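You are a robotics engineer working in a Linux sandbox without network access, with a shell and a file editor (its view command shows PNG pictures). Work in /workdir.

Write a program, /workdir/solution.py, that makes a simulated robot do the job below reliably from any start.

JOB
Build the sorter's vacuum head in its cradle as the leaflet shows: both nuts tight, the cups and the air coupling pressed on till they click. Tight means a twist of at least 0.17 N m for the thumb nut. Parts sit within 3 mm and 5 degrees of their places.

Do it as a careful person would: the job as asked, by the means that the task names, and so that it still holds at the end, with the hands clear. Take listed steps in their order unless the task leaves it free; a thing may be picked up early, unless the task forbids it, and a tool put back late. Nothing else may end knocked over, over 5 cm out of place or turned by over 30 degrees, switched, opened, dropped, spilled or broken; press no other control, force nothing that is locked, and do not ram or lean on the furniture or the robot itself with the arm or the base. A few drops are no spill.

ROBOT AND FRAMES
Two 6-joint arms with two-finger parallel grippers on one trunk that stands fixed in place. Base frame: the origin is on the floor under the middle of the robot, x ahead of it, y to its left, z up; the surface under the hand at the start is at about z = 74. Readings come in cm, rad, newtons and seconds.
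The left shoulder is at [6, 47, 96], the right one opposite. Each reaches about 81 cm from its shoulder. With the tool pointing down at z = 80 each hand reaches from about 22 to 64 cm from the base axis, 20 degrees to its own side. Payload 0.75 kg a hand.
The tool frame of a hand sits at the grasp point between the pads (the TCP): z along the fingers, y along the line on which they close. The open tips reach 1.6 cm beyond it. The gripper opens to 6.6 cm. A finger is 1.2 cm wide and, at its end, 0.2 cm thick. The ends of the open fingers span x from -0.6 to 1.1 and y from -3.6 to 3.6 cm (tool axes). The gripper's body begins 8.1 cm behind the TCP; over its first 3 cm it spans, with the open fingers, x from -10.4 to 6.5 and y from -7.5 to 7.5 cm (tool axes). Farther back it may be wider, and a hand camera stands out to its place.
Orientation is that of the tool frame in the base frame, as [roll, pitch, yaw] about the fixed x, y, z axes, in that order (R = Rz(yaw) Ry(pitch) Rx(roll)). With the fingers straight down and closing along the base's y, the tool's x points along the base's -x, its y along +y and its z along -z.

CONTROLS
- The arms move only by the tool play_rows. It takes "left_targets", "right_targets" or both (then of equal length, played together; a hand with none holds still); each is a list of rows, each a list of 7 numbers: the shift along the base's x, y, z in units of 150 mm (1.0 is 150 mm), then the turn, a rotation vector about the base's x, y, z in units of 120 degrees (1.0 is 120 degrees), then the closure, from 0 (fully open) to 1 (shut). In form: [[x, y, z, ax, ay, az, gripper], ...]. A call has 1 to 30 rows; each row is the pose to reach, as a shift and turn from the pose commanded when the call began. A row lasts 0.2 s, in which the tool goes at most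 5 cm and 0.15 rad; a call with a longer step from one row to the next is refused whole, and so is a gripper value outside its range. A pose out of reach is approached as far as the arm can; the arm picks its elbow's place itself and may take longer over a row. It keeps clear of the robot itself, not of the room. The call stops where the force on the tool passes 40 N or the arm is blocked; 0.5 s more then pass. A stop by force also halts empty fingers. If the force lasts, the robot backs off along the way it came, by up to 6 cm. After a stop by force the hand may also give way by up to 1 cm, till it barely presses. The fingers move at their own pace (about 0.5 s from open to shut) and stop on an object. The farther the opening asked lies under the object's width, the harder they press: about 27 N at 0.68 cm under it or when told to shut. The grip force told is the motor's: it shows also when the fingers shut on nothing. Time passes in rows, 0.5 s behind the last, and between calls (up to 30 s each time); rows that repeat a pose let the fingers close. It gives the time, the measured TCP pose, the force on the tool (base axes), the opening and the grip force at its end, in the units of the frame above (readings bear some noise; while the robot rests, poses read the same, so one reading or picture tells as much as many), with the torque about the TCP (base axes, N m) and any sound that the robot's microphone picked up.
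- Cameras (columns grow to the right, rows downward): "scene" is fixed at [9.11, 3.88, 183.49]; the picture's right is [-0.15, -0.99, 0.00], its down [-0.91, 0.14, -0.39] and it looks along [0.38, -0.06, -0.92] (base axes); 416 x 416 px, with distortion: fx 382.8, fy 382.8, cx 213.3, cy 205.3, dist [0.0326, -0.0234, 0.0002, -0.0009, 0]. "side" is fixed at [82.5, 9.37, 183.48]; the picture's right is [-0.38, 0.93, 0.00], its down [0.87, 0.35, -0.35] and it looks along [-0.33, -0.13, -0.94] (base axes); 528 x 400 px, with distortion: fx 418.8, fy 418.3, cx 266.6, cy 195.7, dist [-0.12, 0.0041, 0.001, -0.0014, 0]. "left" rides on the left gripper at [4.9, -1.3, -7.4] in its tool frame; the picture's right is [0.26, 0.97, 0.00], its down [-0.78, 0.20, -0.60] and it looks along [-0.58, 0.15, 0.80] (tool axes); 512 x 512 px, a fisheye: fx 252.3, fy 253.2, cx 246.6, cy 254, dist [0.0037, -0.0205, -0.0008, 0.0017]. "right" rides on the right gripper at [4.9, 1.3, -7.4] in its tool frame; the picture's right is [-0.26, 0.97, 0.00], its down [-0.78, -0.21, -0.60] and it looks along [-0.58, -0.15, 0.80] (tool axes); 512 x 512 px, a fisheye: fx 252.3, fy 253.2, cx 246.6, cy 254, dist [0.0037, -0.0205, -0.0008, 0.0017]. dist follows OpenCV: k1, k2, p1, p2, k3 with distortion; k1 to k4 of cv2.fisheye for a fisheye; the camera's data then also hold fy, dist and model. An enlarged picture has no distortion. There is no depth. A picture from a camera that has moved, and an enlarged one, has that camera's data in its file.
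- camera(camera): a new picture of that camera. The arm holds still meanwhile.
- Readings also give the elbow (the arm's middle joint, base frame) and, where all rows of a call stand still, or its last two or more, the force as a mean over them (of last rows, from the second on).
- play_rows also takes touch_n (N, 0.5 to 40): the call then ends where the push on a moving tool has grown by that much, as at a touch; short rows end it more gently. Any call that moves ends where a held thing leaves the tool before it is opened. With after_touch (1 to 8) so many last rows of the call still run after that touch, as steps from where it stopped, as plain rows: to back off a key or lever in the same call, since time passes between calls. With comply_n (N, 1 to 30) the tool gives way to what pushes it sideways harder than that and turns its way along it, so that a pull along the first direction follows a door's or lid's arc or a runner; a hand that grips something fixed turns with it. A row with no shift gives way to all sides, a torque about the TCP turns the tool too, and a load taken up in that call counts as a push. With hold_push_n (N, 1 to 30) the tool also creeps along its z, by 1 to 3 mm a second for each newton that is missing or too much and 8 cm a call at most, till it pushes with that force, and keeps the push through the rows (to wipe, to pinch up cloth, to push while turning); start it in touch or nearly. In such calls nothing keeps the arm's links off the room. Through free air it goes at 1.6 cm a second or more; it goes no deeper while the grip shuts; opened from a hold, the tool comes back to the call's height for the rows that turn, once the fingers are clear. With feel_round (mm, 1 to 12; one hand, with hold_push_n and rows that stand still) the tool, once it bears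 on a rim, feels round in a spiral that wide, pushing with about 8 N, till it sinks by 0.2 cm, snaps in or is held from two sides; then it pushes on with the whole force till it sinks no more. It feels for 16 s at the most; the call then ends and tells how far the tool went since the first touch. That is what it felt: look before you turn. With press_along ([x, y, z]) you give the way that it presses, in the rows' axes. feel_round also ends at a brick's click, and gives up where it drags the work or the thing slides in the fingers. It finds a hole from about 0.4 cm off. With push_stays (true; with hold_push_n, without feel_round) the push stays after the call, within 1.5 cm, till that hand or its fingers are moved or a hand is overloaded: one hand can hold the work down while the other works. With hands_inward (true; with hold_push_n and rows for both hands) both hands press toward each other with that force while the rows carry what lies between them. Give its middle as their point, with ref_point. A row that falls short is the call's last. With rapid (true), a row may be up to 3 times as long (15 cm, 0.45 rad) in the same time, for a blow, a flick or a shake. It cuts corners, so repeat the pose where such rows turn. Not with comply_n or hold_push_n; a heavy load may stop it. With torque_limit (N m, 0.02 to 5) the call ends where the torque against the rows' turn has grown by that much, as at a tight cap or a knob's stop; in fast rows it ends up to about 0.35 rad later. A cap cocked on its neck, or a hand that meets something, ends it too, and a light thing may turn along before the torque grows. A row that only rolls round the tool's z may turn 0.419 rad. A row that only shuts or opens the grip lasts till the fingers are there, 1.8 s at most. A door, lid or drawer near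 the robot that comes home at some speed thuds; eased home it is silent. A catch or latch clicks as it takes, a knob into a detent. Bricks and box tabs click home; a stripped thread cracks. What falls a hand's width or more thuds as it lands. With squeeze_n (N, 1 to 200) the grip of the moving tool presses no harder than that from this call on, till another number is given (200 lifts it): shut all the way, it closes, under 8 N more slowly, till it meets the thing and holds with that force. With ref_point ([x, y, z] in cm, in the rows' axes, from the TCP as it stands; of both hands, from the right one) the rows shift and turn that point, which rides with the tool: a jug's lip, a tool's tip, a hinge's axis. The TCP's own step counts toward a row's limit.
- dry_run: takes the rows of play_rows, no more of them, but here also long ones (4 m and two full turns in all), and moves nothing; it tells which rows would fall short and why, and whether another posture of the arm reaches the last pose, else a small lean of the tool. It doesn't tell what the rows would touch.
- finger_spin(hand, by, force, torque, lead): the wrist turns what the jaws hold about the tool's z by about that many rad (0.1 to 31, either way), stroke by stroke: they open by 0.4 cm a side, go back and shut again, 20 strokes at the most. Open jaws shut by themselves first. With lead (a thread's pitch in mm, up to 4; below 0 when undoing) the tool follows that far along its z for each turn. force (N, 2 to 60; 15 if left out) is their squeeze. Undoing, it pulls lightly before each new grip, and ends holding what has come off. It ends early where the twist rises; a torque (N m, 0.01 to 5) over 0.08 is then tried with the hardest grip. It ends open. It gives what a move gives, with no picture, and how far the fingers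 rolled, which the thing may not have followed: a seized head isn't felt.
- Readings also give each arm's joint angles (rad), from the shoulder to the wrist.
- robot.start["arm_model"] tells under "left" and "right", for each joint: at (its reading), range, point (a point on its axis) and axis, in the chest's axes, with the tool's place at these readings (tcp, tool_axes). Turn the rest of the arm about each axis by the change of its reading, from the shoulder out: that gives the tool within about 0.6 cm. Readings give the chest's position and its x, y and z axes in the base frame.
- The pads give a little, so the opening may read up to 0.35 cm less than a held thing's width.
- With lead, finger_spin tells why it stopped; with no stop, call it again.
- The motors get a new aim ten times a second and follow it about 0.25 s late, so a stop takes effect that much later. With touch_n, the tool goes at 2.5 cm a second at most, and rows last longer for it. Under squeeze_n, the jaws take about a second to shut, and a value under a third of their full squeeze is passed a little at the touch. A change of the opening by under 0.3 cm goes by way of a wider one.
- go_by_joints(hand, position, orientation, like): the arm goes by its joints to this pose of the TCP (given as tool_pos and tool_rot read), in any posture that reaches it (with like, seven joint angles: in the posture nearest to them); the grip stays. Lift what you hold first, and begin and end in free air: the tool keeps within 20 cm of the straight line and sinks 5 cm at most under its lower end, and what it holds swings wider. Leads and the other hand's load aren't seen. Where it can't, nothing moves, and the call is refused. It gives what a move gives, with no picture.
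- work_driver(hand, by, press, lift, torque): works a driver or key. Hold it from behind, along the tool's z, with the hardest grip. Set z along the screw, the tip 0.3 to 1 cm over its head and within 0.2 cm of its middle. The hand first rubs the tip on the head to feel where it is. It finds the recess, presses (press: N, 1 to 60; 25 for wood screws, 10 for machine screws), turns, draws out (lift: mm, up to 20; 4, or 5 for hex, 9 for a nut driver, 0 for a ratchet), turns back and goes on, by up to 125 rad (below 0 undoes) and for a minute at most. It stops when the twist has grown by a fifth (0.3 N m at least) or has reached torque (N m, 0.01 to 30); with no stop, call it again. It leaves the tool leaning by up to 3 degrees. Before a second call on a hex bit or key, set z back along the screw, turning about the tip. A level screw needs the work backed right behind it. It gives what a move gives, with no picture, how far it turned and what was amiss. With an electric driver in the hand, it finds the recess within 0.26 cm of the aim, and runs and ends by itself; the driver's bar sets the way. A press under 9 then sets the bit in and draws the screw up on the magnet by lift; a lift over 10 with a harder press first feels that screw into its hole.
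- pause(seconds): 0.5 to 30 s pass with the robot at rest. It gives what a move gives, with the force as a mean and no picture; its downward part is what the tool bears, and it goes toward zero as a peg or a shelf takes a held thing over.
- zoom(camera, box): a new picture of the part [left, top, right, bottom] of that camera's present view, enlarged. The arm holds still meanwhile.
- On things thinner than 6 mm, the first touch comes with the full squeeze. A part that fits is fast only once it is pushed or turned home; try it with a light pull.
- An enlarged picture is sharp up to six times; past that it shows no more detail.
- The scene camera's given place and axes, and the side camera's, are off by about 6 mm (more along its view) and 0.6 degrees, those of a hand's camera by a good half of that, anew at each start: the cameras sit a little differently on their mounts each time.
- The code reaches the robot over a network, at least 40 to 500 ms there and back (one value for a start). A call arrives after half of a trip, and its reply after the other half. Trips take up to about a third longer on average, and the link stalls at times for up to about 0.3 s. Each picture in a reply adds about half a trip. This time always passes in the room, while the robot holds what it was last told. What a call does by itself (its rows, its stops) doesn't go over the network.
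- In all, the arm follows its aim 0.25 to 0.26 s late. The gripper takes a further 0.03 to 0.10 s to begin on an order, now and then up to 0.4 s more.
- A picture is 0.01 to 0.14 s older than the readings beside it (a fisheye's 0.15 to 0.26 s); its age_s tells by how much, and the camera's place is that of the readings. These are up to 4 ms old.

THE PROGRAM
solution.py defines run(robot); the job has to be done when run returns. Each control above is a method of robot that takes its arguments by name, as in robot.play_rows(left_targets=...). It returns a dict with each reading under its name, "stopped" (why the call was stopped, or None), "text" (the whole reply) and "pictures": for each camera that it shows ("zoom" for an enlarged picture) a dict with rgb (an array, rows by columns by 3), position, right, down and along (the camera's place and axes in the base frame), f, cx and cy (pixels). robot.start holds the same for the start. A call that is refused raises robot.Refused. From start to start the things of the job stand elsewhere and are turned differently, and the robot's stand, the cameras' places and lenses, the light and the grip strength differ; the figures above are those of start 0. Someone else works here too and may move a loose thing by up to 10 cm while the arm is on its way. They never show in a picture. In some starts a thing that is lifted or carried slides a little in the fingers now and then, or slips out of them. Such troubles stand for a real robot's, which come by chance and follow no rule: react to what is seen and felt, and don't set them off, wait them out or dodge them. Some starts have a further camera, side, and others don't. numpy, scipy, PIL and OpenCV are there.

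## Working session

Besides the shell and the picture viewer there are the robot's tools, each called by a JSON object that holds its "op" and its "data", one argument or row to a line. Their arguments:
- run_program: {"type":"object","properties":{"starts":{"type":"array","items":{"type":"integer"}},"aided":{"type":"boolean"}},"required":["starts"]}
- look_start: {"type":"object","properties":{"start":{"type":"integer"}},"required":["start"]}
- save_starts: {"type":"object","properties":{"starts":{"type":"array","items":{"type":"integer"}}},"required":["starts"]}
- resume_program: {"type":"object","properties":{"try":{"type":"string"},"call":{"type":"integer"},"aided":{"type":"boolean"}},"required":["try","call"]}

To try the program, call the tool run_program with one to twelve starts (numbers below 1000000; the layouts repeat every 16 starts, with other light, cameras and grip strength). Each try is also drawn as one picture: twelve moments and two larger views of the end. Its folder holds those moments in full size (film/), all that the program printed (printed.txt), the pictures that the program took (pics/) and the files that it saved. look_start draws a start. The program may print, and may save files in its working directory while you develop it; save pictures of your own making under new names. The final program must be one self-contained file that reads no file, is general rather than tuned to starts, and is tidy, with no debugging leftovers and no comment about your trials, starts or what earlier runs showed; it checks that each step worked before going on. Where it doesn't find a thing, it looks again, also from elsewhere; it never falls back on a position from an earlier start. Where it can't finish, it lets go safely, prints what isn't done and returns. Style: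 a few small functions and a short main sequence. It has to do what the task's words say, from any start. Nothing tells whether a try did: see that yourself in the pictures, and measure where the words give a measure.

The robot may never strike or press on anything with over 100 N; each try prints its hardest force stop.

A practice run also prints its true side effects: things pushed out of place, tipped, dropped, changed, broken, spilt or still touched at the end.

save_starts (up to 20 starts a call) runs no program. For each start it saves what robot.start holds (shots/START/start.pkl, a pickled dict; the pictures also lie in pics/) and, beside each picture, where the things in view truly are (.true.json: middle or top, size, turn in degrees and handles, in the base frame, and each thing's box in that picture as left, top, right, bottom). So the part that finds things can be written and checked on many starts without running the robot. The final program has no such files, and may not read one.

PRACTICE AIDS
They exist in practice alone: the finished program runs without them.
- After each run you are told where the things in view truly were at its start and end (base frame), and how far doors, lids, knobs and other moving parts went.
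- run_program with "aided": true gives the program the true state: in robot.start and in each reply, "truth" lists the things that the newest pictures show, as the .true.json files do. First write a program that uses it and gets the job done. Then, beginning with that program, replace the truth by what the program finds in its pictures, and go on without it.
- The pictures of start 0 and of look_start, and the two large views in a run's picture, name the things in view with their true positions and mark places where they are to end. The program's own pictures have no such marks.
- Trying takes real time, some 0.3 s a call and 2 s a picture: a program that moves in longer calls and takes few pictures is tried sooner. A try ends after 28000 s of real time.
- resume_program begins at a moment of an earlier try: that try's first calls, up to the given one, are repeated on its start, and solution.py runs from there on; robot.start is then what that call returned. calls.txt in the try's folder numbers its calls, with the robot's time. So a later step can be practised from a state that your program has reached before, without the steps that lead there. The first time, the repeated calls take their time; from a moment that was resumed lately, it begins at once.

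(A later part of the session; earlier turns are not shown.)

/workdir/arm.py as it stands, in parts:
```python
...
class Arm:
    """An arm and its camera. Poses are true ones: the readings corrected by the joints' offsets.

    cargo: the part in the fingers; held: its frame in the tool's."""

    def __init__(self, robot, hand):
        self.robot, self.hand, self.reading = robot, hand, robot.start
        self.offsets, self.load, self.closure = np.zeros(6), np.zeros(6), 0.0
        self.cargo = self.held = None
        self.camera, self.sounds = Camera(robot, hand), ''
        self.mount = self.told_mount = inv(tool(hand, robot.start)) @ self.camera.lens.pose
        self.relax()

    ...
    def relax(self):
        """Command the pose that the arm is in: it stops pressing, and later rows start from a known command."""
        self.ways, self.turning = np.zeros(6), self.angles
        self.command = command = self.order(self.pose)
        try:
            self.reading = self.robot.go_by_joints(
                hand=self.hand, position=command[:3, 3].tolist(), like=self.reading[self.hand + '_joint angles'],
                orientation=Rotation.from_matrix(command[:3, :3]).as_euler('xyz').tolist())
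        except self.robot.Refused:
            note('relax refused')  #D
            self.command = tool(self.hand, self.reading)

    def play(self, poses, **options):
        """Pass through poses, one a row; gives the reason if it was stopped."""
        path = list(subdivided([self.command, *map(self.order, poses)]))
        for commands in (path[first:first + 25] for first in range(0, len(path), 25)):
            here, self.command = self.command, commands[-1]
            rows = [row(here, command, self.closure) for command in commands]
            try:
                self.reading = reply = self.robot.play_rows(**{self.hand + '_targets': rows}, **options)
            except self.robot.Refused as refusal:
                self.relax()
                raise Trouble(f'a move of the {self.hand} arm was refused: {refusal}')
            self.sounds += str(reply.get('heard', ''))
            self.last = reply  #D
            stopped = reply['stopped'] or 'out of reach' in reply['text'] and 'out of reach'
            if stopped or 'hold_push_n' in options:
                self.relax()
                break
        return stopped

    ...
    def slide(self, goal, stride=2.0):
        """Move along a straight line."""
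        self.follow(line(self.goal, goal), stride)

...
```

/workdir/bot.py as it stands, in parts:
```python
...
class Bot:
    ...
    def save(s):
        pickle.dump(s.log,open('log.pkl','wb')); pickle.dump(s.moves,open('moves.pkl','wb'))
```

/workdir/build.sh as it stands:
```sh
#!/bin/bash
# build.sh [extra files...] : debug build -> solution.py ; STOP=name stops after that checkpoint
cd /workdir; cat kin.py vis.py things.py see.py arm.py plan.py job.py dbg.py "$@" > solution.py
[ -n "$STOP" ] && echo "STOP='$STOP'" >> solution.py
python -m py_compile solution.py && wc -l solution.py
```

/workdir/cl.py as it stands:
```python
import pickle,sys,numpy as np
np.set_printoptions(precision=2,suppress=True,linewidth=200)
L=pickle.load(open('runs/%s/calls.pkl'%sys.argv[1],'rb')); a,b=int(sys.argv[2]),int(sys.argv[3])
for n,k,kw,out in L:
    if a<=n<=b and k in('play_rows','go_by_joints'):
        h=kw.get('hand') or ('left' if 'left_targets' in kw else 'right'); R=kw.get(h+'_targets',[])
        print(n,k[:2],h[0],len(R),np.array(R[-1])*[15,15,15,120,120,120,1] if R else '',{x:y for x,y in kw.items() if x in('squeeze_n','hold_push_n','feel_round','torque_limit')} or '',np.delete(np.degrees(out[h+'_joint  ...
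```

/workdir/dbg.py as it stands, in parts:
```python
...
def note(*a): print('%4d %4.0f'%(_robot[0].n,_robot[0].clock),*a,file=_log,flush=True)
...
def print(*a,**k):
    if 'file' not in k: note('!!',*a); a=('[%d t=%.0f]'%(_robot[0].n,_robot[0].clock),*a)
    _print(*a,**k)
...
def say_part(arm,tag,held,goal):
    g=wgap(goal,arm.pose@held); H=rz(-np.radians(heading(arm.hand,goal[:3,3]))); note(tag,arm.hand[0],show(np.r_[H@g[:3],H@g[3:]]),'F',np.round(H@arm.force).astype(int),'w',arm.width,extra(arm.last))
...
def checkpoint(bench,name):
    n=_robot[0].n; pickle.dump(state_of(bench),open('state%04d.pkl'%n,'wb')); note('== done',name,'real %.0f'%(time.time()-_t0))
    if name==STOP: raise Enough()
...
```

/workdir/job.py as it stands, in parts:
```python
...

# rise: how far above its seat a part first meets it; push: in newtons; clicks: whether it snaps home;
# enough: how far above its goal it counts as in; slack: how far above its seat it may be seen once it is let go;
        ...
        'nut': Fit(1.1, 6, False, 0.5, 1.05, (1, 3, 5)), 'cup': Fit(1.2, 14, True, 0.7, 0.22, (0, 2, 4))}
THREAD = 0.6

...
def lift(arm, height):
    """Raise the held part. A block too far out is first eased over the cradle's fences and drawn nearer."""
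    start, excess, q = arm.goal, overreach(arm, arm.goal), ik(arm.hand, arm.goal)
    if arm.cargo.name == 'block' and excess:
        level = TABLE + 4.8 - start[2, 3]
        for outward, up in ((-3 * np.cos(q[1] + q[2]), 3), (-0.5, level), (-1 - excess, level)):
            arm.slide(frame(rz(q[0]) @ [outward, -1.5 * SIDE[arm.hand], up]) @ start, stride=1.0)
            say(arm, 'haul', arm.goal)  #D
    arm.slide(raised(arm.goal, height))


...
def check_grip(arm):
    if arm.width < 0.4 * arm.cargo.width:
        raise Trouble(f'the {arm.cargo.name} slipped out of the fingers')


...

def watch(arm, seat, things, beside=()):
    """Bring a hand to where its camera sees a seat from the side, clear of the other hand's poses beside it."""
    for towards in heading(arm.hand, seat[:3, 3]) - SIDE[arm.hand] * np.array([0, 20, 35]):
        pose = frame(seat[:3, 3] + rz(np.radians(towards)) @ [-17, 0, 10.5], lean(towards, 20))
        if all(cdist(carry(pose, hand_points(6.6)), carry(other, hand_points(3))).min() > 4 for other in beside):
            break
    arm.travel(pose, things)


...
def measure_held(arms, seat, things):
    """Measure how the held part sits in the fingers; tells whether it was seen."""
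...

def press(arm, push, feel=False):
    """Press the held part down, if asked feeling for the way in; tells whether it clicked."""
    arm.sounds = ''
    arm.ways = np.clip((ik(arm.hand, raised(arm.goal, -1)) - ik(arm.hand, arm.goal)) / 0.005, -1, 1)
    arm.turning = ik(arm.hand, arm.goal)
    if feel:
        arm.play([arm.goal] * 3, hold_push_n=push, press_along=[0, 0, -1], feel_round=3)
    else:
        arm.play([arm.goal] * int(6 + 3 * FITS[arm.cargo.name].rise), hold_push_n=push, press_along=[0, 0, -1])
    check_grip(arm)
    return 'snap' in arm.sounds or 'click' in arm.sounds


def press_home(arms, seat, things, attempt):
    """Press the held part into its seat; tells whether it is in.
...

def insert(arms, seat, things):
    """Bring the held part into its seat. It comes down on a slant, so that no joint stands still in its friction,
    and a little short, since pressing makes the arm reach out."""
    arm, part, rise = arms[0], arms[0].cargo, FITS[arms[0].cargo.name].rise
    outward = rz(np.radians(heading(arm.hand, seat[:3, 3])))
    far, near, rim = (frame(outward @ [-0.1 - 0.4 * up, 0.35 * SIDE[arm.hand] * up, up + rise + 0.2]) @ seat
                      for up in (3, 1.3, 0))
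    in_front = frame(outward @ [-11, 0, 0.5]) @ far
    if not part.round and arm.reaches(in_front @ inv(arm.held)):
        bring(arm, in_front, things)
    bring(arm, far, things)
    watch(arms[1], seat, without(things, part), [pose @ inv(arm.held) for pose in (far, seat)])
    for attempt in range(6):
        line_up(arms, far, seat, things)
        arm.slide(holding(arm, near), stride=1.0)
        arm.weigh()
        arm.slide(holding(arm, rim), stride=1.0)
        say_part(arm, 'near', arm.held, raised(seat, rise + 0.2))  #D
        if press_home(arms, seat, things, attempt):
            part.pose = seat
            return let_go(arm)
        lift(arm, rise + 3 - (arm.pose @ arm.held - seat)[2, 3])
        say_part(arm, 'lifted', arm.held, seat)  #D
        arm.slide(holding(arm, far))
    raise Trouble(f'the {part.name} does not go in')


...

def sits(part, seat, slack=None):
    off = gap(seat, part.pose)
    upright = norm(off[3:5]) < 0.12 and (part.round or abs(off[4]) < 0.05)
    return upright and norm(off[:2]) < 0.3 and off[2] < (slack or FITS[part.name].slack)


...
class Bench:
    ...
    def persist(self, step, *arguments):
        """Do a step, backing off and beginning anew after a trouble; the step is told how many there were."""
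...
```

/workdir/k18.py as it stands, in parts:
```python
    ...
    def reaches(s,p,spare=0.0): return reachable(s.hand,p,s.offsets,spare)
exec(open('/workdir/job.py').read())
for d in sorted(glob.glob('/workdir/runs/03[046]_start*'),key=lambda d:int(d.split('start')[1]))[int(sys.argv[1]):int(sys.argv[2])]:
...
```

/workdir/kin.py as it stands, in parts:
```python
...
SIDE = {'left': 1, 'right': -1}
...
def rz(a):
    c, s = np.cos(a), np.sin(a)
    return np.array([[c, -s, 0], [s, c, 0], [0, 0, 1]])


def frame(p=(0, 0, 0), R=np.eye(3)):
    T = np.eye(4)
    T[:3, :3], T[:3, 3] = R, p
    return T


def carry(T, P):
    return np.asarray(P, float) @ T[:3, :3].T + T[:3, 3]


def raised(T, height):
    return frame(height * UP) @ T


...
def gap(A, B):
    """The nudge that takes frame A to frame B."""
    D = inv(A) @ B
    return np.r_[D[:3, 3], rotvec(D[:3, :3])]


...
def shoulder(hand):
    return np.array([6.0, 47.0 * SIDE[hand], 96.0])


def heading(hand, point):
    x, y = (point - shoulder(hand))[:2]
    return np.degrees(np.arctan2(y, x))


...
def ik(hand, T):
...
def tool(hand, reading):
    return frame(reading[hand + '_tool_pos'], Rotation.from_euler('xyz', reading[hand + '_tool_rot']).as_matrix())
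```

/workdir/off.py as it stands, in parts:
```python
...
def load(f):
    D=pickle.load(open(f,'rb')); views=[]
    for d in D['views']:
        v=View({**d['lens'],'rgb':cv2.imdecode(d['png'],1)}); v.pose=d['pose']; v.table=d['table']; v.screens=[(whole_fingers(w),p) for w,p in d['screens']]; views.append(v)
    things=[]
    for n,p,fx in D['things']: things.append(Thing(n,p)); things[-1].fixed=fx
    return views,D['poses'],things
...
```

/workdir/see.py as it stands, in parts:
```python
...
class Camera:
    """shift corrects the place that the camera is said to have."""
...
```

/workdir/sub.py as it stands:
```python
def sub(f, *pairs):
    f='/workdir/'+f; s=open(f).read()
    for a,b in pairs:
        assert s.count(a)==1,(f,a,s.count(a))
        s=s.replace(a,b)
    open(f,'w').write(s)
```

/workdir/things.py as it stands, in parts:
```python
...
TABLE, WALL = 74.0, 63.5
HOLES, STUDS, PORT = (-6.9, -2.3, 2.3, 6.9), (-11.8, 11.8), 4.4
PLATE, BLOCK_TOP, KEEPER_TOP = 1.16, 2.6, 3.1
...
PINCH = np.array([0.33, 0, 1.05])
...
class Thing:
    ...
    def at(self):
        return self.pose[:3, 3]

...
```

```bash
cd /workdir && python - <<'E'
import glob,re,numpy as np
for f in sorted(glob.glob('runs/050_start*/log.txt')):
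    L=[l for l in open(f) if ' base ' not in l]
    for i,l in enumerate(L):
        if ' MISS cup' in l or ' MISS coupling' in l:
            j=next(k for k in range(i,len(L)) if ' pressed ' in L[k])
            nr=re.search(r'\[(.*?)\|',L[j-1 if 'near' in L[j-1] else j-2])[1]; pr=re.search(r'\[(.*?)\]',L[j])[1]
            w=re.search(r'went: (\[.*?\])',L[j]); snap='snap' in L[j]
            m=re.search(r'line_up (\S+).*seat \[(.*?)\]',L[j+1]) if not snap else None
            lf=next((x for x in L[j+1:j+4] if 'lifted' in x),'')
            print(f[14:16],l.split()[3][:4],'near',nr,'pr',pr,w[1] if w else '','SNAP' if snap else '', (m[1]+' '+m[2]) if m else '','| lift',re.search(r'\[(.*?)\|',lf)[1] if lf else '')
E
```

```text
24 coup near -0.31 0.31 -0.01  pr 0.40 0.46 1.37 | -0.3 -2.3 -1.2 [0.09, 0.2, -0.16]  0.85 -0.33 0.49 1.47 | -0.5 9.9 -1.3 | lift -0.50 0.48 3.69 
24 cup near -0.66 -0.05 -0.00  pr 0.01 -0.14 -0.38 | -0.2 -1.4 -0.0 [0.38, -0.33, -1.28] SNAP  | lift 
24 cup near -0.40 -0.53 0.17  pr -0.19 -0.59 1.06 | 0.3 -2.4 0.9 [-0.1, -0.11, -0.22]  0.80 -0.50 -0.39 1.25 | 2.2 -0.0 0.9 | lift -0.47 -0.35 4.06 
24 cup near 0.02 -0.02 0.06  pr 0.61 0.05 -0.05 | 0.7 -1.9 -1.1 [0.25, 0.26, -0.13] SNAP  | lift 
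33 coup near 0.35 0.29 0.07  pr 1.29 0.33 1.48 | -0.2 -2.5 0.3 [0.16, 0.26, -0.02]  0.67 -1.11 -0.60 1.67 | -1.3 2.2 0.4 | lift 1.41 0.54 4.39 
33 cup near -0.41 -0.57 -0.17  pr 0.28 -0.57 1.15 | 0.4 -2.4 -2.0 [0.12, 0.2, -0.05]  0.76 -0.01 -0.50 1.19 | 0.9 2.4 -3.0 | lift 0.02 -0.66 4.68 
33 cup near -0.26 0.14 0.10  pr 0.06 0.07 -0.02 | 0.1 -1.5 -0.3 [0.13, 0.13, -1.19] SNAP  | lift 
33 cup near 0.45 0.10 0.03  pr 0.77 -0.02 1.18 | -0.3 -2.0 0.0 [-0.02, -0.11, -0.21]  0.69 0.46 0.00 1.56 | -0.3 8.5 -0.0 | lift 0.43 -0.05 4.03 
33 cup near 0.31 -0.26 -0.13  pr 0.75 -0.05 -0.07 | 0.2 -1.3 -0.2 [0.06, 0.28, -1.16] SNAP  | lift 
38 coup near 0.00 0.47 0.06  pr 0.46 0.33 1.21 | 0.7 -2.9 -1.7 [-0.02, -0.17, -0.07]  0.85 0.26 0.22 1.13 | -0.1 -0.6 -1.7 | lift 0.30 0.37 4.70 
38 cup near 0.16 -0.09 -0.04  pr 1.00 0.09 -0.07 | 0.3 -3.2 -0.6 [0.14, 0.37, -1.25]  0.82 0.09 0.02 0.05 | 0.2 15.2 -1.4 | lift -0.69 -0.02 0.28 
38 cup near -0.14 0.42 0.04  pr 0.21 0.17 -0.15 | 0.1 -2.1 -0.9 [0.27, -0.04, -1.29] SNAP  | lift 
38 cup near -0.59 -0.41 0.06  pr -0.43 -0.43 1.04 | -0.2 -2.1 0.3 [-0.15, -0.13, -0.2]  0.69 -0.32 -0.38 1.37 | -0.3 -5.7 0.3 | lift -0.23 -0.42 4.45 
38 cup near 0.10 -0.65 0.01  pr 0.42 -0.75 0.79 | -0.0 -1.6 -1.1 [0.09, 0.16, -0.18]  0.70 0.04 -0.77 1.21 | 1.3 4.6 -1.4 | lift 0.09 -0.80 4.38 
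44 coup near 0.49 0.36 0.06  pr 1.24 0.43 1.15 | 0.5 -2.6 0.2 [0.17, 0.12, -0.24]  0.63 0.95 0.39 1.25 | 1.4 2.6 0.1 | lift 1.16 0.28 4.56 
44 cup near 0.48 -0.47 -0.02  pr 0.86 -0.11 0.06 | -0.1 -2.8 0.7 [-0.26, 0.22, -1.19]  0.69 0.14 -0.05 0.28 | 2.3 13.1 0.5 | lift -0.42 -0.06 1.04 
44 cup near 0.61 -0.19 0.21  pr 0.68 -0.09 -0.14 | 0.1 -2.7 0.6 [-0.09, -0.08, -1.34]  0.83 0.09 -0.02 0.02 | -0.5 9.6 0.6 | lift -0.59 0.03 0.55 
44 cup near -0.62 0.33 -0.08  pr -0.39 0.39 0.78 | -0.3 -2.0 -1.3 [-0.18, -0.03, -0.11]  0.81 -0.29 0.29 1.14 | -1.4 -4.0 -1.3 | lift -0.31 0.27 4.28 
44 cup near -0.32 -0.56 -0.02  pr -0.17 -0.64 0.57 | 0.6 -1.8 0.3 [-0.08, -0.15, -0.2]  0.95 0.50 0.48 1.12 | -1.9 1.7 0.4 | lift -0.33 -0.71 4.13 
52 coup near -0.52 -0.42 0.10  pr 0.15 -0.44 1.12 | -0.4 -2.3 0.8 [0.12, 0.11, -0.03]  0.83 0.10 -0.46 1.11 | -0.4 -1.9 0.7 | lift 0.09 -0.43 4.65 
52 cup near 0.34 0.23 0.16  pr 1.09 0.18 0.42 | -0.5 -1.9 -0.3 [0.3, -0.24, -0.58]  0.82 0.18 0.17 1.09 | -0.7 20.2 0.1 | lift 0.27 0.19 4.45 
52 cup near 0.16 -0.22 0.07  pr 0.96 0.05 -0.02 | 0.5 -3.4 -0.6 [0.03, 0.31, -1.2]  0.91 -0.16 0.05 0.25 | -1.5 -15.7 -0.7 | lift -0.52 0.04 0.39 
52 cup near 0.45 -0.13 -0.15  pr 0.86 -0.10 0.04 | -0.1 -2.6 -0.0 [0.08, 0.11, -1.16]  0.76 -0.00 -0.06 0.34 | -0.9 14.9 0.1 | lift -0.80 0.17 0.63 
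52 cup near 0.31 0.03 0.03  pr 1.27 0.01 0.01 | -0.0 -2.9 0.0 [0.5, 0.34, -1.15]  0.71 0.02 -0.02 0.57 | -0.3 26.1 -1.5 | lift -0.12 0.04 4.38 
57 coup near 0.22 -0.18 0.00  pr 0.84 -0.23 0.89 | -0.3 -3.5 0.7 [0.04, 0.02, -0.37]  0.84 0.60 -0.17 1.13 | -0.2 1.7 0.7 | lift 0.78 -0.22 4.88 
57 cup near 0.39 -0.58 0.02  pr 2.02 -0.76 -3.07 | 1.5 -2.3 -3.2 [0.85, -1.0, -4.03]  0.49 3.27 -0.96 -4.35 | 1.2 -28.2 -2.8 | lift 3.30 -0.66 4.31 
57 cup near -0.53 0.56 -0.11  pr 0.17 0.64 1.34 | -0.2 -2.4 0.7 [0.09, 0.1, -0.19]  0.80 0.15 0.62 1.43 | -2.3 -2.6 0.7 | lift 0.12 0.75 3.69 
57 cup near -0.50 0.57 -0.08  pr 0.01 0.60 0.89 | 0.1 -1.9 -0.1 [0.08, 0.07, -0.23]  0.90 -0.02 0.46 1.16 | -1.9 -3.3 -0.1 | lift -0.10 0.50 4.58 
57 cup near -0.03 -0.40 0.14  pr 0.41 0.09 -0.24 | 0.7 -1.2 -0.8 [-0.08, 0.48, -1.4] SNAP  | lift 
59 coup near -0.21 0.31 -0.06  pr 0.25 -0.03 -0.17 | -1.0 -2.5 -0.6 [0.08, -0.23, -1.32] SNAP  | lift 
59 cup near 0.41 -0.16 -0.10  pr 1.26 -0.10 -0.40 | 0.1 -2.4 0.1 [0.63, -0.36, -1.35]  0.73 -0.03 -0.01 0.89 | 1.3 32.7 -0.1 | lift 0.07 -0.08 4.28 
59 cup near -0.55 0.37 -0.22  pr 0.00 0.43 1.05 | 0.1 -1.9 -0.8 [0.12, 0.19, -0.09]  0.78 -0.25 0.45 1.22 | 0.6 -0.7 -0.8 | lift -0.14 0.51 3.64 
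59 cup near -0.78 -0.17 -0.00  pr -0.34 -0.02 -0.20 | 0.3 -3.4 0.8 [-0.06, -0.03, -1.13]  0.85 0.09 -0.01 0.35 | 1.5 -14.9 0.8 | lift 0.05 0.02 4.59 
59 cup near -0.38 -0.03 0.25  pr 0.09 0.04 -0.27 | -0.1 -2.0 0.0 [0.14, 0.22, -1.2] SNAP  | lift 
63 coup near 0.42 0.04 0.07  pr 1.21 0.01 1.49 | 0.3 -2.2 -1.2 [0.16, 0.14, -0.02]  0.89 1.15 0.00 1.50 | 0.2 -1.9 -1.2 | lift 1.02 -0.07 3.99 
63 cup near 0.37 -0.20 0.05  pr 1.05 -0.09 0.49 | 0.3 -1.9 -0.6 [0.31, -0.12, -0.57]  0.64 0.25 -0.02 1.00 | 0.6 20.1 -0.5 | lift 0.26 -0.09 4.60 
63 cup near -0.08 0.00 0.11  pr 0.53 -0.04 -0.07 | 0.2 -2.3 0.1 [0.33, 0.18, -0.13] SNAP  | lift 
63 cup near -0.68 0.13 0.23  pr -0.85 -0.28 -0.11 | 0.2 -1.7 -1.1 [-0.1, -0.58, -1.05]  0.94 -0.26 0.04 0.66 | 1.3 29.0 -1.0 | lift 0.33 0.04 4.48 
63 cup near -0.29 -0.30 0.16  pr 0.15 -0.17 -0.06 | 0.9 -1.4 -0.2 [0.25, 0.14, -0.1] SNAP  | lift 
```

```bash
cd /workdir && for s in 52 24 44 38; do echo "=== $s"; grep -v -E " base | found |furnish" runs/050_start$s/log.txt | grep -A9 "force on the tool" | sed 's/stopped in row 3 ([a-z]*): //; s/(the readings.*//' | cut -c1-130 | grep -v -E "inspect|down|shut"; done; python cl.py 050_start52 153 166 | cut -c1-220;  python cl.py 050_start44 646 656 | cut -c1-220
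```

```text
=== 52
 161  339 !! the right arm did not get there: stopped in row 4 (right hand): the force on the tool passed its limit at 40 N 
 167  358 put r [0.13 -0.08 0.20 | 0.0 -0.4 -0.3] F [-11  -6  11] w 1.66 
 176  381 seated coupling 0.21 [-0.04 -0.25 -0.18 | -1.5 1.0 -0.0]
 196  394 route coupling [ 43.41 -21.41  74.9 ] right tilt 35 [23. 62. 54. 21. 93. 33.] -> [61.49  0.07 76.64] [ 46.  64.  49. -58
 208  437 line_up 0.85 [0.06 0.01 0.07 | -1.7 -0.9 0.0] seat [-0.28 -1.02 5.11 | -0.7 -1.5 -0.2]
 210  442 near r [-0.09 -0.14 -0.15 | -0.0 0.1 -0.2] F [-9 -1  3] w 1.66 
 211  446 heard snap
--
 800 1743 !! the right arm did not get there: stopped in row 2 (right hand): the force on the tool passed its limit at 40 N 
 804 1752 put r [-0.29 -0.15 0.21 | -0.2 0.5 0.1] F [-10  -6  12] w 2.46 
 813 1774 seated cup 0.08 [0.12 0.12 1.00 | 0.4 1.1 0.0]
 833 1787 route cup [ 42.3 -27.7  74. ] right tilt 35 [26. 54. 67.  4. 93.  5.] -> [57.06 -2.2  80.58] [ 37.  54.  54.  19.  41. 1
 835 1805 route cup [ 40.39 -28.58  74.66] right tilt 43 [ 24.  61.  60.   6. 102.   8.] -> [57.06 -2.2  80.58] [42. 53. 55. -2. 3
 847 1832 line_up 0.80 [-0.02 0.05 0.10 | -0.7 1.3 -0.0] seat [-1.50 -1.05 5.05 | -1.0 0.9 0.1]
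=== 24
 113  235 !! the right arm did not get there: stopped in row 4 (right hand): the force on the tool passed its limit at 40 N 
 118  250 put r [0.22 0.20 0.31 | 0.4 -0.3 0.2] F [2 1 9] w 1.65 
 127  272 seated coupling 0.18 [-0.05 -0.15 1.11 | -3.7 1.2 -0.0]
 147  284 route coupling [ 39.91 -28.19  74.9 ] right tilt 35 [25. 56. 66.  6. 92.  9.] -> [61.56 -0.01 76.61] [ 46.  64.  50. -58
 159  322 line_up 0.83 [0.15 0.17 0.04 | -1.5 -1.0 -0.0] seat [-0.70 -1.24 4.92 | -0.7 -1.3 -0.1]
 161  326 near r [-0.09 -0.25 -0.07 | -0.0 -0.0 -0.1] F [-10  -2   3] w 1.65 
 162  329 heard snap
=== 44
 574 1071 !! the right arm did not get there: stopped in row 2 (right hand): the force on the tool passed its limit at 40 N 
 579 1084 put r [-0.06 -0.12 -0.16 | -0.1 -0.0 0.1] F [0 0 2] w 2.47 
 588 1104 seated cup 0.12 [-0.15 -0.14 1.57 | 2.7 1.7 0.0]
 608 1116 route cup [ 40.53 -28.97  74.9 ] right tilt 28 [ 32.  48.  78.  -6.  81. -11.] -> [56.69  6.72 80.53] [ 43.  64.  41.  2
 620 1144 line_up 0.77 [0.04 0.03 -0.29 | 1.7 3.5 -0.0] seat [-1.44 -0.69 4.47 | 1.5 3.2 -0.3]
 622 1148 near r [-0.03 -0.12 -0.01 | 0.2 -0.0 0.0] F [-11   3   3] w 2.62 
 623 1151 heard snap
--
 653 1205 !! the right arm did not get there: stopped in row 2 (right hand): the force on the tool passed its limit at 40 N 
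 658 1218 put r [-0.05 -0.07 0.06 | -0.2 -0.1 -0.1] F [-2 -1  7] w 2.55 
 667 1238 seated cup 0.11 [-0.11 -0.15 -0.07 | -1.0 -0.9 -0.0]
 687 1250 route cup [ 40.83 -28.87  74.9 ] right tilt 38 [ 32.  57.  66.  -8.  95. -11.] -> [56.64  2.12 80.54] [45. 58. 49. -6. 3
 699 1278 line_up 0.80 [0.09 0.20 -0.06 | 2.1 1.8 -0.0] seat [-1.11 -0.90 4.70 | 2.4 1.8 -0.1]
 701 1282 near r [-0.04 -0.13 0.11 | -0.1 -0.1 -0.1] F [-11   0   2] w 2.62 
 702 1285 heard snap
=== 38
 596 1228 !! the right arm did not get there: stopped in row 3 (right hand): the force on the tool passed its limit at 40 N 
 600 1238 put r [-0.13 -0.21 -0.02 | 0.0 0.2 0.1] F [-4 -4  7] w 2.55 
 610 1260 seated cup 0.10 [-0.04 0.16 1.68 | -1.5 0.8 0.0]
 631 1273 route cup [ 40.94 -28.39  74.9 ] right tilt 28 [25. 50. 75.  5. 83.  8.] -> [57.43  6.91 80.54] [ 45.  64.  41.   8.  25
 643 1307 line_up 0.64 [-0.16 -0.00 0.02 | 0.7 2.4 0.1] seat [-1.62 -1.16 4.70 | 0.8 2.3 -0.2]
 645 1313 near r [-0.07 0.01 0.08 | -0.0 -0.1 -0.1] F [-14  -1   2] w 2.58 
 646 1317 heard snap
153 pl r 3 [ 0.28  0.66 -1.46  0.22 -0.09 -0.15  1.  ]  [41.2 63.3 43.1 -3.6 29.1 -2.3] [60.75, 0.19, 81.47] [-10.  -8.   2.] 1.66 
154 pl r 9 [ 0.07 -0.09 -0.11  0.16 -0.06 -0.06  1.  ] {'hold_push_n': 12} [41.3 64.6 42.3 -3.7 26.9 -2.2] [61.08, 0.54, 80.96] [-10.  -9.  13.] 1.66 
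155 go r 0   [41.3 65.3 42.1 -3.7 27.2 -2.1] [60.97, 0.48, 80.19] [ 4.  4. -3.] 1.66 
158 pl r 9 [-0.09 -0.08 -1.25 -0.45  0.51  0.01  1.  ] {'hold_push_n': 17} [41.3 66.8 40.9 -4.5 24.5 -1.6] [61.48, 0.97, 79.89] [-19. -16.  17.] 1.63 
159 go r 0   [41.4 66.9 40.6 -4.6 24.8 -1.5] [61.47, 0.98, 79.9] [-8. -8.  5.] 1.63 
160 pl r 4 [-0.07 -0.11  5.51  0.4  -0.4  -0.15  1.  ]  [41.4 66.  41.2 -4.8 27.  -1.4] [61.12, 0.61, 80.04] [ 1.  1. -1.] 1.66 stopped in row 4 (right hand): the force on the tool passed its limit 
161 go r 0   [41.4 66.  41.2 -4.9 27.  -1.4] [61.12, 0.62, 80.04] [-2. -1. -0.] 1.66 
162 pl l 24 [-26.77  41.87  18.54   3.52  15.96  57.99   0.  ]  [-15.9 -40.4 123.   -1.2  91.2   1.2] [22.24, 52.09, 106.71] [3. 1. 3.] 6.59 
163 pl r 3 [-0.02 -0.08  4.15  0.28 -0.49 -0.06  1.  ]  [41.5 62.5 42.6 -4.8 28.8 -1.7] [61.02, 0.58, 82.95] [ 8.  7. -5.] 1.66 
164 pl r 25 [-23.65 -27.09   0.03 -25.3   91.82 -49.78   1.  ]  [23.1 38.4 81.7 19.6 99.3 31.9] [37.57, -26.32, 86.25] [-6. -4. -0.] 1.66 
165 pl r 5 [ 8.57  3.64 -6.33  3.26 -7.66 -0.    1.  ]  [23.1 57.9 53.9 19.8 99.4 32. ] [46.22, -22.59, 79.8] [-8. -4.  2.] 1.66 
166 pl r 3 [ 0.15  0.06 -3.98  0.29 -0.43  0.18  1.  ]  [23.  61.8 53.6 19.8 95.5 30.1] [46.25, -22.54, 76.01] [-4. -1.  3.] 1.66 
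646 pl r 3 [ 0.05  0.47 -1.46 -0.16  0.64 -0.19  1.  ]  [44.5 56.1 48.9 -5.9 31.9  9.6] [57.3, 1.96, 85.56] [ -9. -10.   2.] 2.58 
647 pl r 3 [-0.12 -0.32 -0.6  -0.56  0.57 -0.11  1.  ] {'hold_push_n': 14, 'feel_round': 3} [44.5 56.3 53.1 -7.  25.  11. ] [57.28, 1.88, 83.78] [-6. -4.  1.] 2.55 stopped in row 3 (right hand): it sank and bears again, 
648 go r 0   [44.5 56.3 53.1 -7.1 25.1 11.2] [57.28, 1.88, 83.81] [1. 1. 0.] 2.55 
651 pl r 4 [-0.06  0.1   5.85  1.02 -0.87  0.31  1.  ]  [44.6 55.8 51.5 -5.7 30.1  9.7] [56.8, 1.63, 84.32] [ 17.  17. -13.] 2.55 
652 pl r 2 [-0.37 -2.3  -0.42  2.74 -3.45 -1.21  1.  ]  [44.4 55.1 52.8 -5.1 28.4  8.8] [56.83, 1.66, 84.65] [-8. -8.  0.] 2.55 stopped in row 2 (right hand): the force on the tool passed its limit 
653 go r 0   [44.4 55.1 52.8 -5.1 28.7  8.8] [56.8, 1.63, 84.6] [-1. -2. -2.] 2.55 
654 pl l 22 [-22.58  37.5   14.78   2.49  15.96  55.47   0.  ]  [-20.7 -41.1 122.8   4.2  93.1   2.2] [21.74, 51.4, 107.02] [ 4. -1.  3.] 6.57 
655 pl r 3 [-0.01  0.12  4.65  1.   -0.86  0.25  1.  ]  [44.5 52.5 51.6 -4.  32.1  7.6] [56.76, 1.77, 87.9] [ 1.  1. -5.] 2.55 
656 pl r 17 [-13.91 -28.57 -10.31 -45.01  50.41   6.15   1.  ]  [ 30.4  39.5  82.2  -2.6  79.  -13.3] [42.76, -26.43, 80.91] [-5. -3.  1.] 2.55 
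```

```bash
cd /workdir && grep -v -E " base | found |furnish" runs/050_start24/log.txt | grep -B9 -A3 "slipped out" | cut -c1-170; echo; grep -v -E " base | found |furnish" runs/050_start52/log.txt | grep -B7 -A4 "block is not" | cut -c1-170; python cl.py 050_start33 62 72 | cut -c1-200; python - <<'E'
from PIL import Image
a=[Image.open('/workdir/runs/050_start%s_measure.jpg'%n) for n in ('44/o0650','38/o0592','52/o0157')]
im=Image.new('RGB',(1024,1536))
for i,x in enumerate(a): im.paste(x,(0,512*i))
im.resize((768,1152)).save('/tmp/m.png')
E
```

```text
 641 1338 seated cup 0.87 [0.00 0.00 -0.01 | -0.2 0.1 0.0]
 641 1338 == done cup real 2223
 641 1338 route cup [ 43.4 -46.4  74. ] right tilt 35 [ 1. 48. 81.  0. 86.  1.] -> [57.14 -2.28 80.55] [ 37.  54.  54.  20.  41. 146.] True 2.4
 645 1352 inspect cup [0.31 -0.47 -0.10 | 0.3 -0.1 0.0] 1.06^ 1.00^
 649 1358 down r [0.19 -0.06 0.11 | -0.1 -0.5 0.1] F [-2  0  2] w 4.29 
 650 1360 shut r [0.20 -0.05 0.09 | 0.1 -0.5 0.2] F [-2 -1  3] w 2.64 
 651 1362 MISS cup [0.35 0.43 0.  ]
 656 1374 line_up 0.85 [0.23 -0.24 -0.10 | -0.7 -2.3 0.0] seat [1.39 0.37 5.25 | -0.5 -1.0 -0.3]
 658 1379 near r [0.52 0.16 -0.04 | 0.1 -0.1 -0.0] F [-11   0   1] w 2.64 
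 660 1388 !! the cup slipped out of the fingers; trying again
 671 1419 seated cup 0.14 [-0.10 0.25 1.58 | 1.6 -1.5 0.0]
 691 1432 route cup [ 70.3 -14.9  74. ] right tilt 45 [ 28.  66.  47. -15.  23.  20.] -> [57.14 -2.28 80.55] [ 36.  51.  64.  38.  28. -52.] True 2.8
 694 1449 inspect cup [0.27 -0.09 -0.06 | -0.0 -0.3 0.0] 1.05^ 0.99^ 0.32L 0.31L 0.31L

  52  112 down l [0.19 -0.09 0.26 | -0.1 -0.7 -0.0] F [0 0 2] w 4.99 
  53  113 shut l [0.19 -0.04 0.22 | -0.1 -0.7 -0.3] F [ 0 -1  5] w 3.58 
  54  115 MISS block [ 0.05 -0.58  0.  ]
  59  127 line_up 0.84 [-0.06 0.06 -0.22 | 0.1 1.0 -0.2] seat [-1.75 -0.03 4.57 | 0.4 0.8 -0.7]
  61  132 near l [0.71 -0.21 0.14 | 0.0 -0.3 0.4] F [ 2  0 -4] w 3.58 
  63  136 pressed l [1.00 -0.60 0.15 | -1.1 -0.6 1.1] F [-9 -2 -4] w 3.58 
  69  142 seated block 0.62 [0.14 0.18 0.78 | 2.6 -3.1 0.8]
  69  142 !! the block is not to be seen at its place; trying again
  76  170 seated block 0.66 [0.30 -0.14 1.04 | 3.1 -3.8 -0.1]
  96  184 route block [56.81 -1.5  76.6 ] left tilt 40 [ -34.   68.   38.  -38.   53. -108.] -> [57.17  0.09 75.74] [ -32.   68.   39.  -40.   54. -102.] True 7.5
  99  208 inspect block [0.66 0.53 -0.12 | -1.3 -0.3 -2.3] 0.90^ 0.90^ 0.42^ 0.42^ 0.42^
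 103  216 down l [0.10 0.03 0.18 | -0.4 -0.1 -0.3] F [-5  2  3] w 4.99 
62 pl l 3 [-0.14 -0.9  -1.72  0.18 -0.21 -0.35  1.  ]  [ 31.4  67.2  38.5  42.6  54.7 104.6] [57.2, 2.82, 79.34] [-12.   8.  -1.] 3.58 
63 pl l 9 [ 0.07  0.04  0.07 -0.27  0.01  0.03  1.  ] {'hold_push_n': 8} [ 31.1  68.6  36.9  43.5  54.1 102.8] [57.76, 2.79, 78.93] [-15.  11.   7.] 3.58 
64 go l 0   [ 30.9  68.7  37.   44.2  54.  102. ] [57.82, 2.78, 78.96] [12. -5. -6.] 3.58 
65 pl l 5 [-0.53 -1.69  1.99  0.38  0.84 -0.46  1.  ]  [ 32.5  68.6  31.3  40.9  57.5 108.3] [57.44, 1.1, 81.83] [-15.  10.  -3.] 3.58 
66 pl l 5 [-0.62  0.46 -0.73 -0.96 -1.5   0.52  1.  ]  [ 32.3  69.2  36.   43.2  54.7 104.4] [56.78, 1.72, 78.72] [-14.   9.   1.] 3.58 stopped in row 5 (left hand): the force on the tool passed its l
67 go l 0   [ 32.2  69.4  35.8  43.4  54.7 104.2] [56.85, 1.69, 78.71] [16. -9. -5.] 3.58 
68 pl r 24 [-23.07 -42.38  19.98  -4.54  15.73 -63.3    0.  ]  [-16.5 -40.2 122.6  -3.8  92.1   2.8] [21.77, -53.03, 106.92] [ 3. -1.  3.] 6.6 
69 pl l 5 [-0.58 -1.66  1.99  0.4   0.83 -0.46  1.  ]  [ 33.8  69.4  29.6  40.1  58.5 110.5] [56.5, 0.06, 81.77] [-8.  5. -2.] 3.58 
70 pl l 4 [-0.6   0.46 -0.52 -1.   -1.48  0.51  1.  ]  [ 33.7  66.6  40.8  44.4  51.9 103.5] [55.51, 0.7, 79.01] [ 19. -12.  -9.] 3.58 
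71 pl l 11 [-7.92  5.42 -1.15  1.07  0.15  0.75  1.  ]  [33.9 46.  83.2 61.  37.9 80.2] [47.66, 6.07, 79.03] [ 10.  -7. -11.] 3.58 
72 pl l 3 [-0.33  0.08  2.99  0.01  0.34 -0.45  1.  ]  [34.1 42.5 84.  57.5 39.6 84.2] [47.22, 6.14, 81.52] [  4.  -3. -11.] 3.58 
```

View /tmp/m.png

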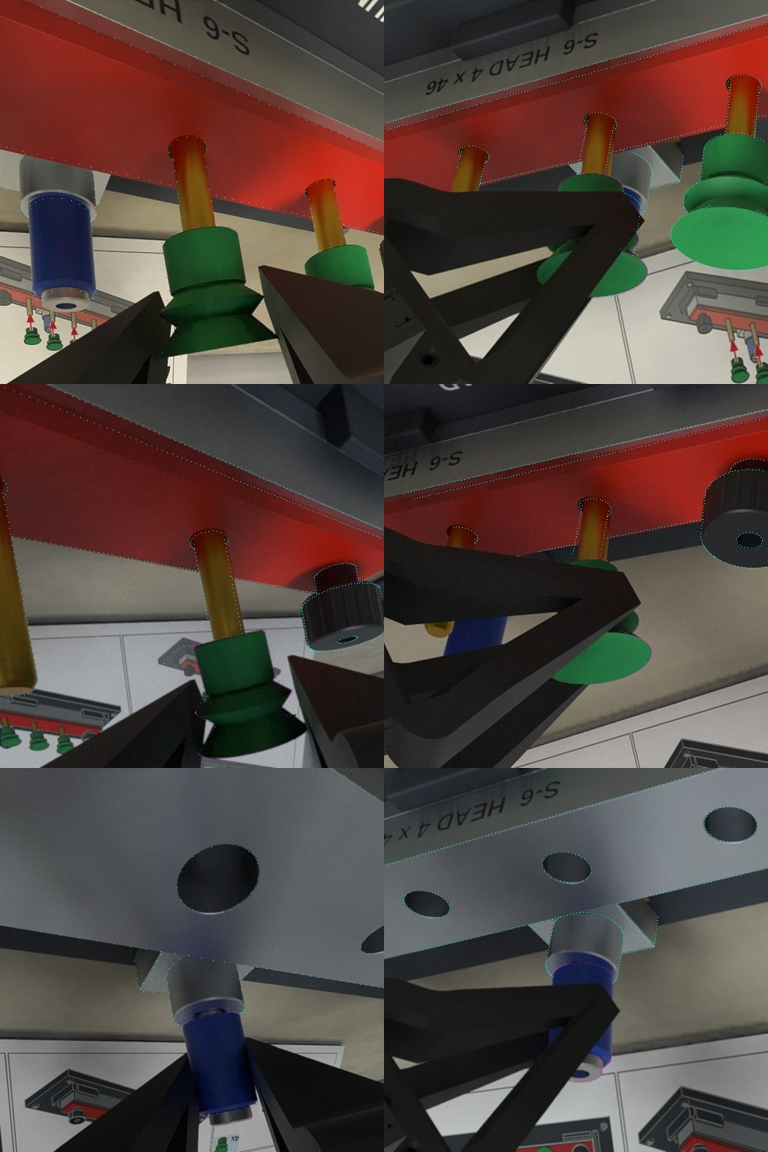

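```bash
cd /workdir && cat > /tmp/ed5.py <<'E'
import sys; sys.path.insert(0,'/workdir')
from sub import sub
s=open('/workdir/job.py').read()
a=s.index('# rise: how far above'); b=s.index('THREAD = 0.6')
c=s.index('def press(arm'); d=s.index('def insert(')
sub('job.py',
(s[a:b],'''# rise: how far above its seat a part first meets it; short: how far short of it to aim, as pressing stretches the arm;
# push: in newtons; feel: the attempts in which the hand feels round for the way in; clicks: whether it snaps home;
# enough: how far above its goal it counts as in; slack: how far above its seat it may be seen once it is let go.
Fit = collections.namedtuple('Fit', 'rise short push feel clicks enough slack')
FITS = {'block': Fit(1.0, 0.1, 8, (1, 3, 5), False, 0.75, 0.22),
        'coupling': Fit(1.2, 0.14, 12, range(5), True, 0.7, 0.22),
        'stem': Fit(1.8, 0.1, 7, (1, 3, 5), False, 1.2, 0.5),
        'keeper': Fit(4.0, 0.1, 6, (3, 5), False, 2.8, 0.3),
        'nut': Fit(1.1, 0.1, 6, (1, 3, 5), False, 0.5, 1.05),
        'cup': Fit(1.2, 0.23, 14, range(5), True, 0.7, 0.22)}
'''),
(s[c:d],'''def press(arm, push, feel):
    """Press the held part down, if asked feeling for the way in."""
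    arm.ways = np.clip((ik(arm.hand, raised(arm.goal, -1)) - ik(arm.hand, arm.goal)) / 0.005, -1, 1)
    arm.turning = ik(arm.hand, arm.goal)
    if feel:
        arm.play([arm.goal] * 3, hold_push_n=push, press_along=[0, 0, -1], feel_round=3)
    else:
        arm.play([arm.goal] * int(6 + 3 * FITS[arm.cargo.name].rise), hold_push_n=push, press_along=[0, 0, -1])
    check_grip(arm)


def straighten(arm, seat):
    """Move the hand so that a part that leans in its seat stands up, and a little more towards the shoulder."""
    pinched = carry(inv(arm.held), PINCH)
    leaning = (carry(arm.cargo.pose, pinched) - carry(seat, pinched)) * [1, 1, 0]
    arm.slide(frame(outward(arm, seat) @ [-0.25, 0, 0] - leaning) @ arm.goal, stride=1.0)
    arm.held = inv(arm.pose) @ frame(arm.cargo.at, seat[:3, :3]) @ frame(R=rz(gap(seat, arm.cargo.pose)[5]))


def snap_in(arms, seat, things, feel):
    """Press the held part on until it clicks. One that goes in leaning does not click before it is set straight."""
    arm, part, fit = arms[0], arms[0].cargo, FITS[arms[0].cargo.name]
    arm.clicked = False
    for harder in (0, 2, 5):
        press(arm, fit.push + harder, feel)
        say_part(arm, 'pressed', arm.held, seat)  #D
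        if arm.clicked or not (measure_held(arms, seat, things) and sits(part, seat, fit.enough, tilt=0.4)):
            break
        straighten(arm, seat)
        say_part(arm, 'straightened', arm.held, seat)  #D
        if arm.clicked:
            break
    return arm.clicked


def set_in(arms, seat, things, feel):
    """Press the held part in and tell whether it is. A keeper that catches turns in the fingers, so it is looked at."""
    arm, part, fit = arms[0], arms[0].cargo, FITS[arms[0].cargo.name]
    press(arm, fit.push, feel)
    say_part(arm, 'pressed', arm.held, seat)  #D
    if part.name == 'keeper':
        return measure_held(arms, seat, things) and sits(part, seat, fit.enough)
    return (arm.pose @ arm.held - seat)[2, 3] < fit.enough


'''),
('''    """Bring the held part into its seat. It comes down on a slant, so that no joint stands still in its friction,
    and a little short, since pressing makes the arm reach out."""
    arm, part, rise = arms[0], arms[0].cargo, FITS[arms[0].cargo.name].rise
    outward = rz(np.radians(heading(arm.hand, seat[:3, 3])))
    far, near, rim = (frame(outward @ [-0.1 - 0.4 * up, 0.35 * SIDE[arm.hand] * up, up + rise + 0.2]) @ seat
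                      for up in (3, 1.3, 0))
    in_front = frame(outward @ [-11, 0, 0.5]) @ far
''','''    """Bring the held part into its seat. It comes down on a slant, so that no joint stands still in its friction."""
    arm, part, fit = arms[0], arms[0].cargo, FITS[arms[0].cargo.name]
    steps = [(-fit.short - 0.4 * up, 0.35 * SIDE[arm.hand] * up, fit.rise + 0.2 + up) for up in (3, 1.3, 0)]
    far, near, rim = (frame(outward(arm, seat) @ step) @ seat for step in steps)
    in_front = frame(outward(arm, seat) @ [-11, 0, 0.5]) @ far
'''),
("raised(seat, rise + 0.2))  #D","raised(seat, fit.rise + 0.2))  #D"),
("        if press_home(arms, seat, things, attempt):\n","        if (snap_in if fit.clicks else set_in)(arms, seat, things, attempt in fit.feel):\n"),
("        lift(arm, rise + 3 - (arm.pose","        lift(arm, fit.rise + 3 - (arm.pose"),
("""def sits(part, seat, slack=None):
    off = gap(seat, part.pose)
    upright = norm(off[3:5]) < 0.12 and""","""def sits(part, seat, slack=None, tilt=0.12):
    off = gap(seat, part.pose)
    upright = norm(off[3:5]) < tilt and"""),
("""def watch(arm, seat, things, beside=()):""","""def outward(arm, seat):
    \"\"\"Axes with x pointing from an arm's shoulder to a seat.\"\"\"
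    return rz(np.radians(heading(arm.hand, seat[:3, 3])))


def watch(arm, seat, things, beside=()):"""),
("""        level = TABLE + 4.8 - start[2, 3]
        for outward, up in ((-3 * np.cos(q[1] + q[2]), 3), (-0.5, level), (-1 - excess, level)):
            arm.slide(frame(rz(q[0]) @ [outward, -1.5 * SIDE[arm.hand], up]) @ start, stride=1.0)
""","""        level = max(TABLE + 4.8 - start[2, 3], 1.3)
        for out, up in ((-3 * np.cos(q[1] + q[2]), 3), (-0.5, level), (-1 - excess, level)):
            arm.slide(frame(rz(q[0]) @ [out, -1.5 * SIDE[arm.hand], up]) @ start, stride=1.0)
"""))
sub('arm.py',
("self.camera, self.sounds = Camera(robot, hand), ''","self.camera, self.clicked = Camera(robot, hand), False"),
("            self.sounds += str(reply.get('heard', ''))\n","            self.listen()\n"),
("""            self.command = tool(self.hand, self.reading)
""","""            self.command = tool(self.hand, self.reading)

    def listen(self):
        self.clicked |= any(sound in str(self.reading.get('heard')) for sound in ('snap', 'click'))
"""),
("""                orientation=Rotation.from_matrix(command[:3, :3]).as_euler('xyz').tolist())
""","""                orientation=Rotation.from_matrix(command[:3, :3]).as_euler('xyz').tolist())
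            self.listen()
"""),
("    cargo: the part in the fingers; held: its frame in the tool's.","    cargo: the part in the fingers; held: its frame in the tool's; clicked: whether a click was heard in its moves."))
E
python /tmp/ed5.py; grep -h " haul " runs/045_start*/log.txt | wc -l; python - <<'E'
import pickle,glob,numpy as np
# tool heights at the start of hauls in the block-drop tests, and whether sounds ever came with go_by_joints
import re
for f in sorted(glob.glob('/workdir/runs/04[5-7]_start*/calls.pkl')+glob.glob('/workdir/runs/050_start*/calls.pkl')):
    L=pickle.load(open(f,'rb')); byn={n:(k,kw,o) for n,k,kw,o in L}
    H=[(k,o['heard']) for n,k,kw,o in L if 'heard' in o and k!='play_rows']
    if H: print(f,H)
    prev=''
    for l in open(f[:-9]+'log.txt'):
        if ' haul ' in l and ' haul ' not in prev:
            n=int(prev.split()[0]); o=byn[n][2]; print(f[14:26],n,prev.split()[2],o['left_tool_pos'][2])
        if 'heard' not in l: prev=l
E
cat > miss2.py <<'E'

# debug: a short job; the first attempt of each clicking part is set too far out
_holding=holding; _si=snap_in; _ins=insert; _off=[None]; _rng=[None]; _seen=set()
def insert(arms,seat,things):
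    if _rng[0] is None: _rng[0]=np.random.default_rng(int(abs(_robot[0].start['pictures']['scene']['position'][0])*1000)+SEED)
    name=arms[0].cargo.name; key=(name,*np.round(seat[:2,3]/2)); _off[0]=None
    if key not in _seen and name in SIZE:
        _seen.add(key); _off[0]=outward(arms[0],seat)@[_rng[0].uniform(*SIZE[name]),0,0]; note('MISS',name,_off[0])
    return _ins(arms,seat,things)
def holding(arm,pose): return _holding(arm,pose if _off[0] is None else frame(_off[0])@pose)
def snap_in(*a):
    _off[0]=None
    return _si(*a)
SEED=0; SIZE=dict(coupling=(0.2,0.32),cup=(0.38,0.6))
def build(bench):
    cradle = bench.persist(bench.set_up); checkpoint(bench,'setup')
    block = bench.fit('block', cradle, (0, 0, PLATE)); checkpoint(bench,'block')
    bench.fit('coupling', block, (0, PORT, 1.45)); checkpoint(bench,'coupling')
    for x in (-2.3,6.9): bench.fit('stem', block, (x, 0, 0.8)); checkpoint(bench,'stem')
    for x in (-2.3,6.9): bench.fit('cup', block, (x, 0, 5.4)); checkpoint(bench,'cup')
TRIES=3
E
./build.sh miss2.py
```

```text
6
045_start12/ 128 shut 77.86
045_start8/c 93 shut 76.25
050_start24/ 63 pressed 78.75
050_start33/ 64 pressed 78.96
050_start33/ 67 !! 78.71
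050_start52/ 104 shut 78.73
050_start59/ 78 pressed 78.57
050_start59/ 81 !! 78.62
1707 solution.py
```

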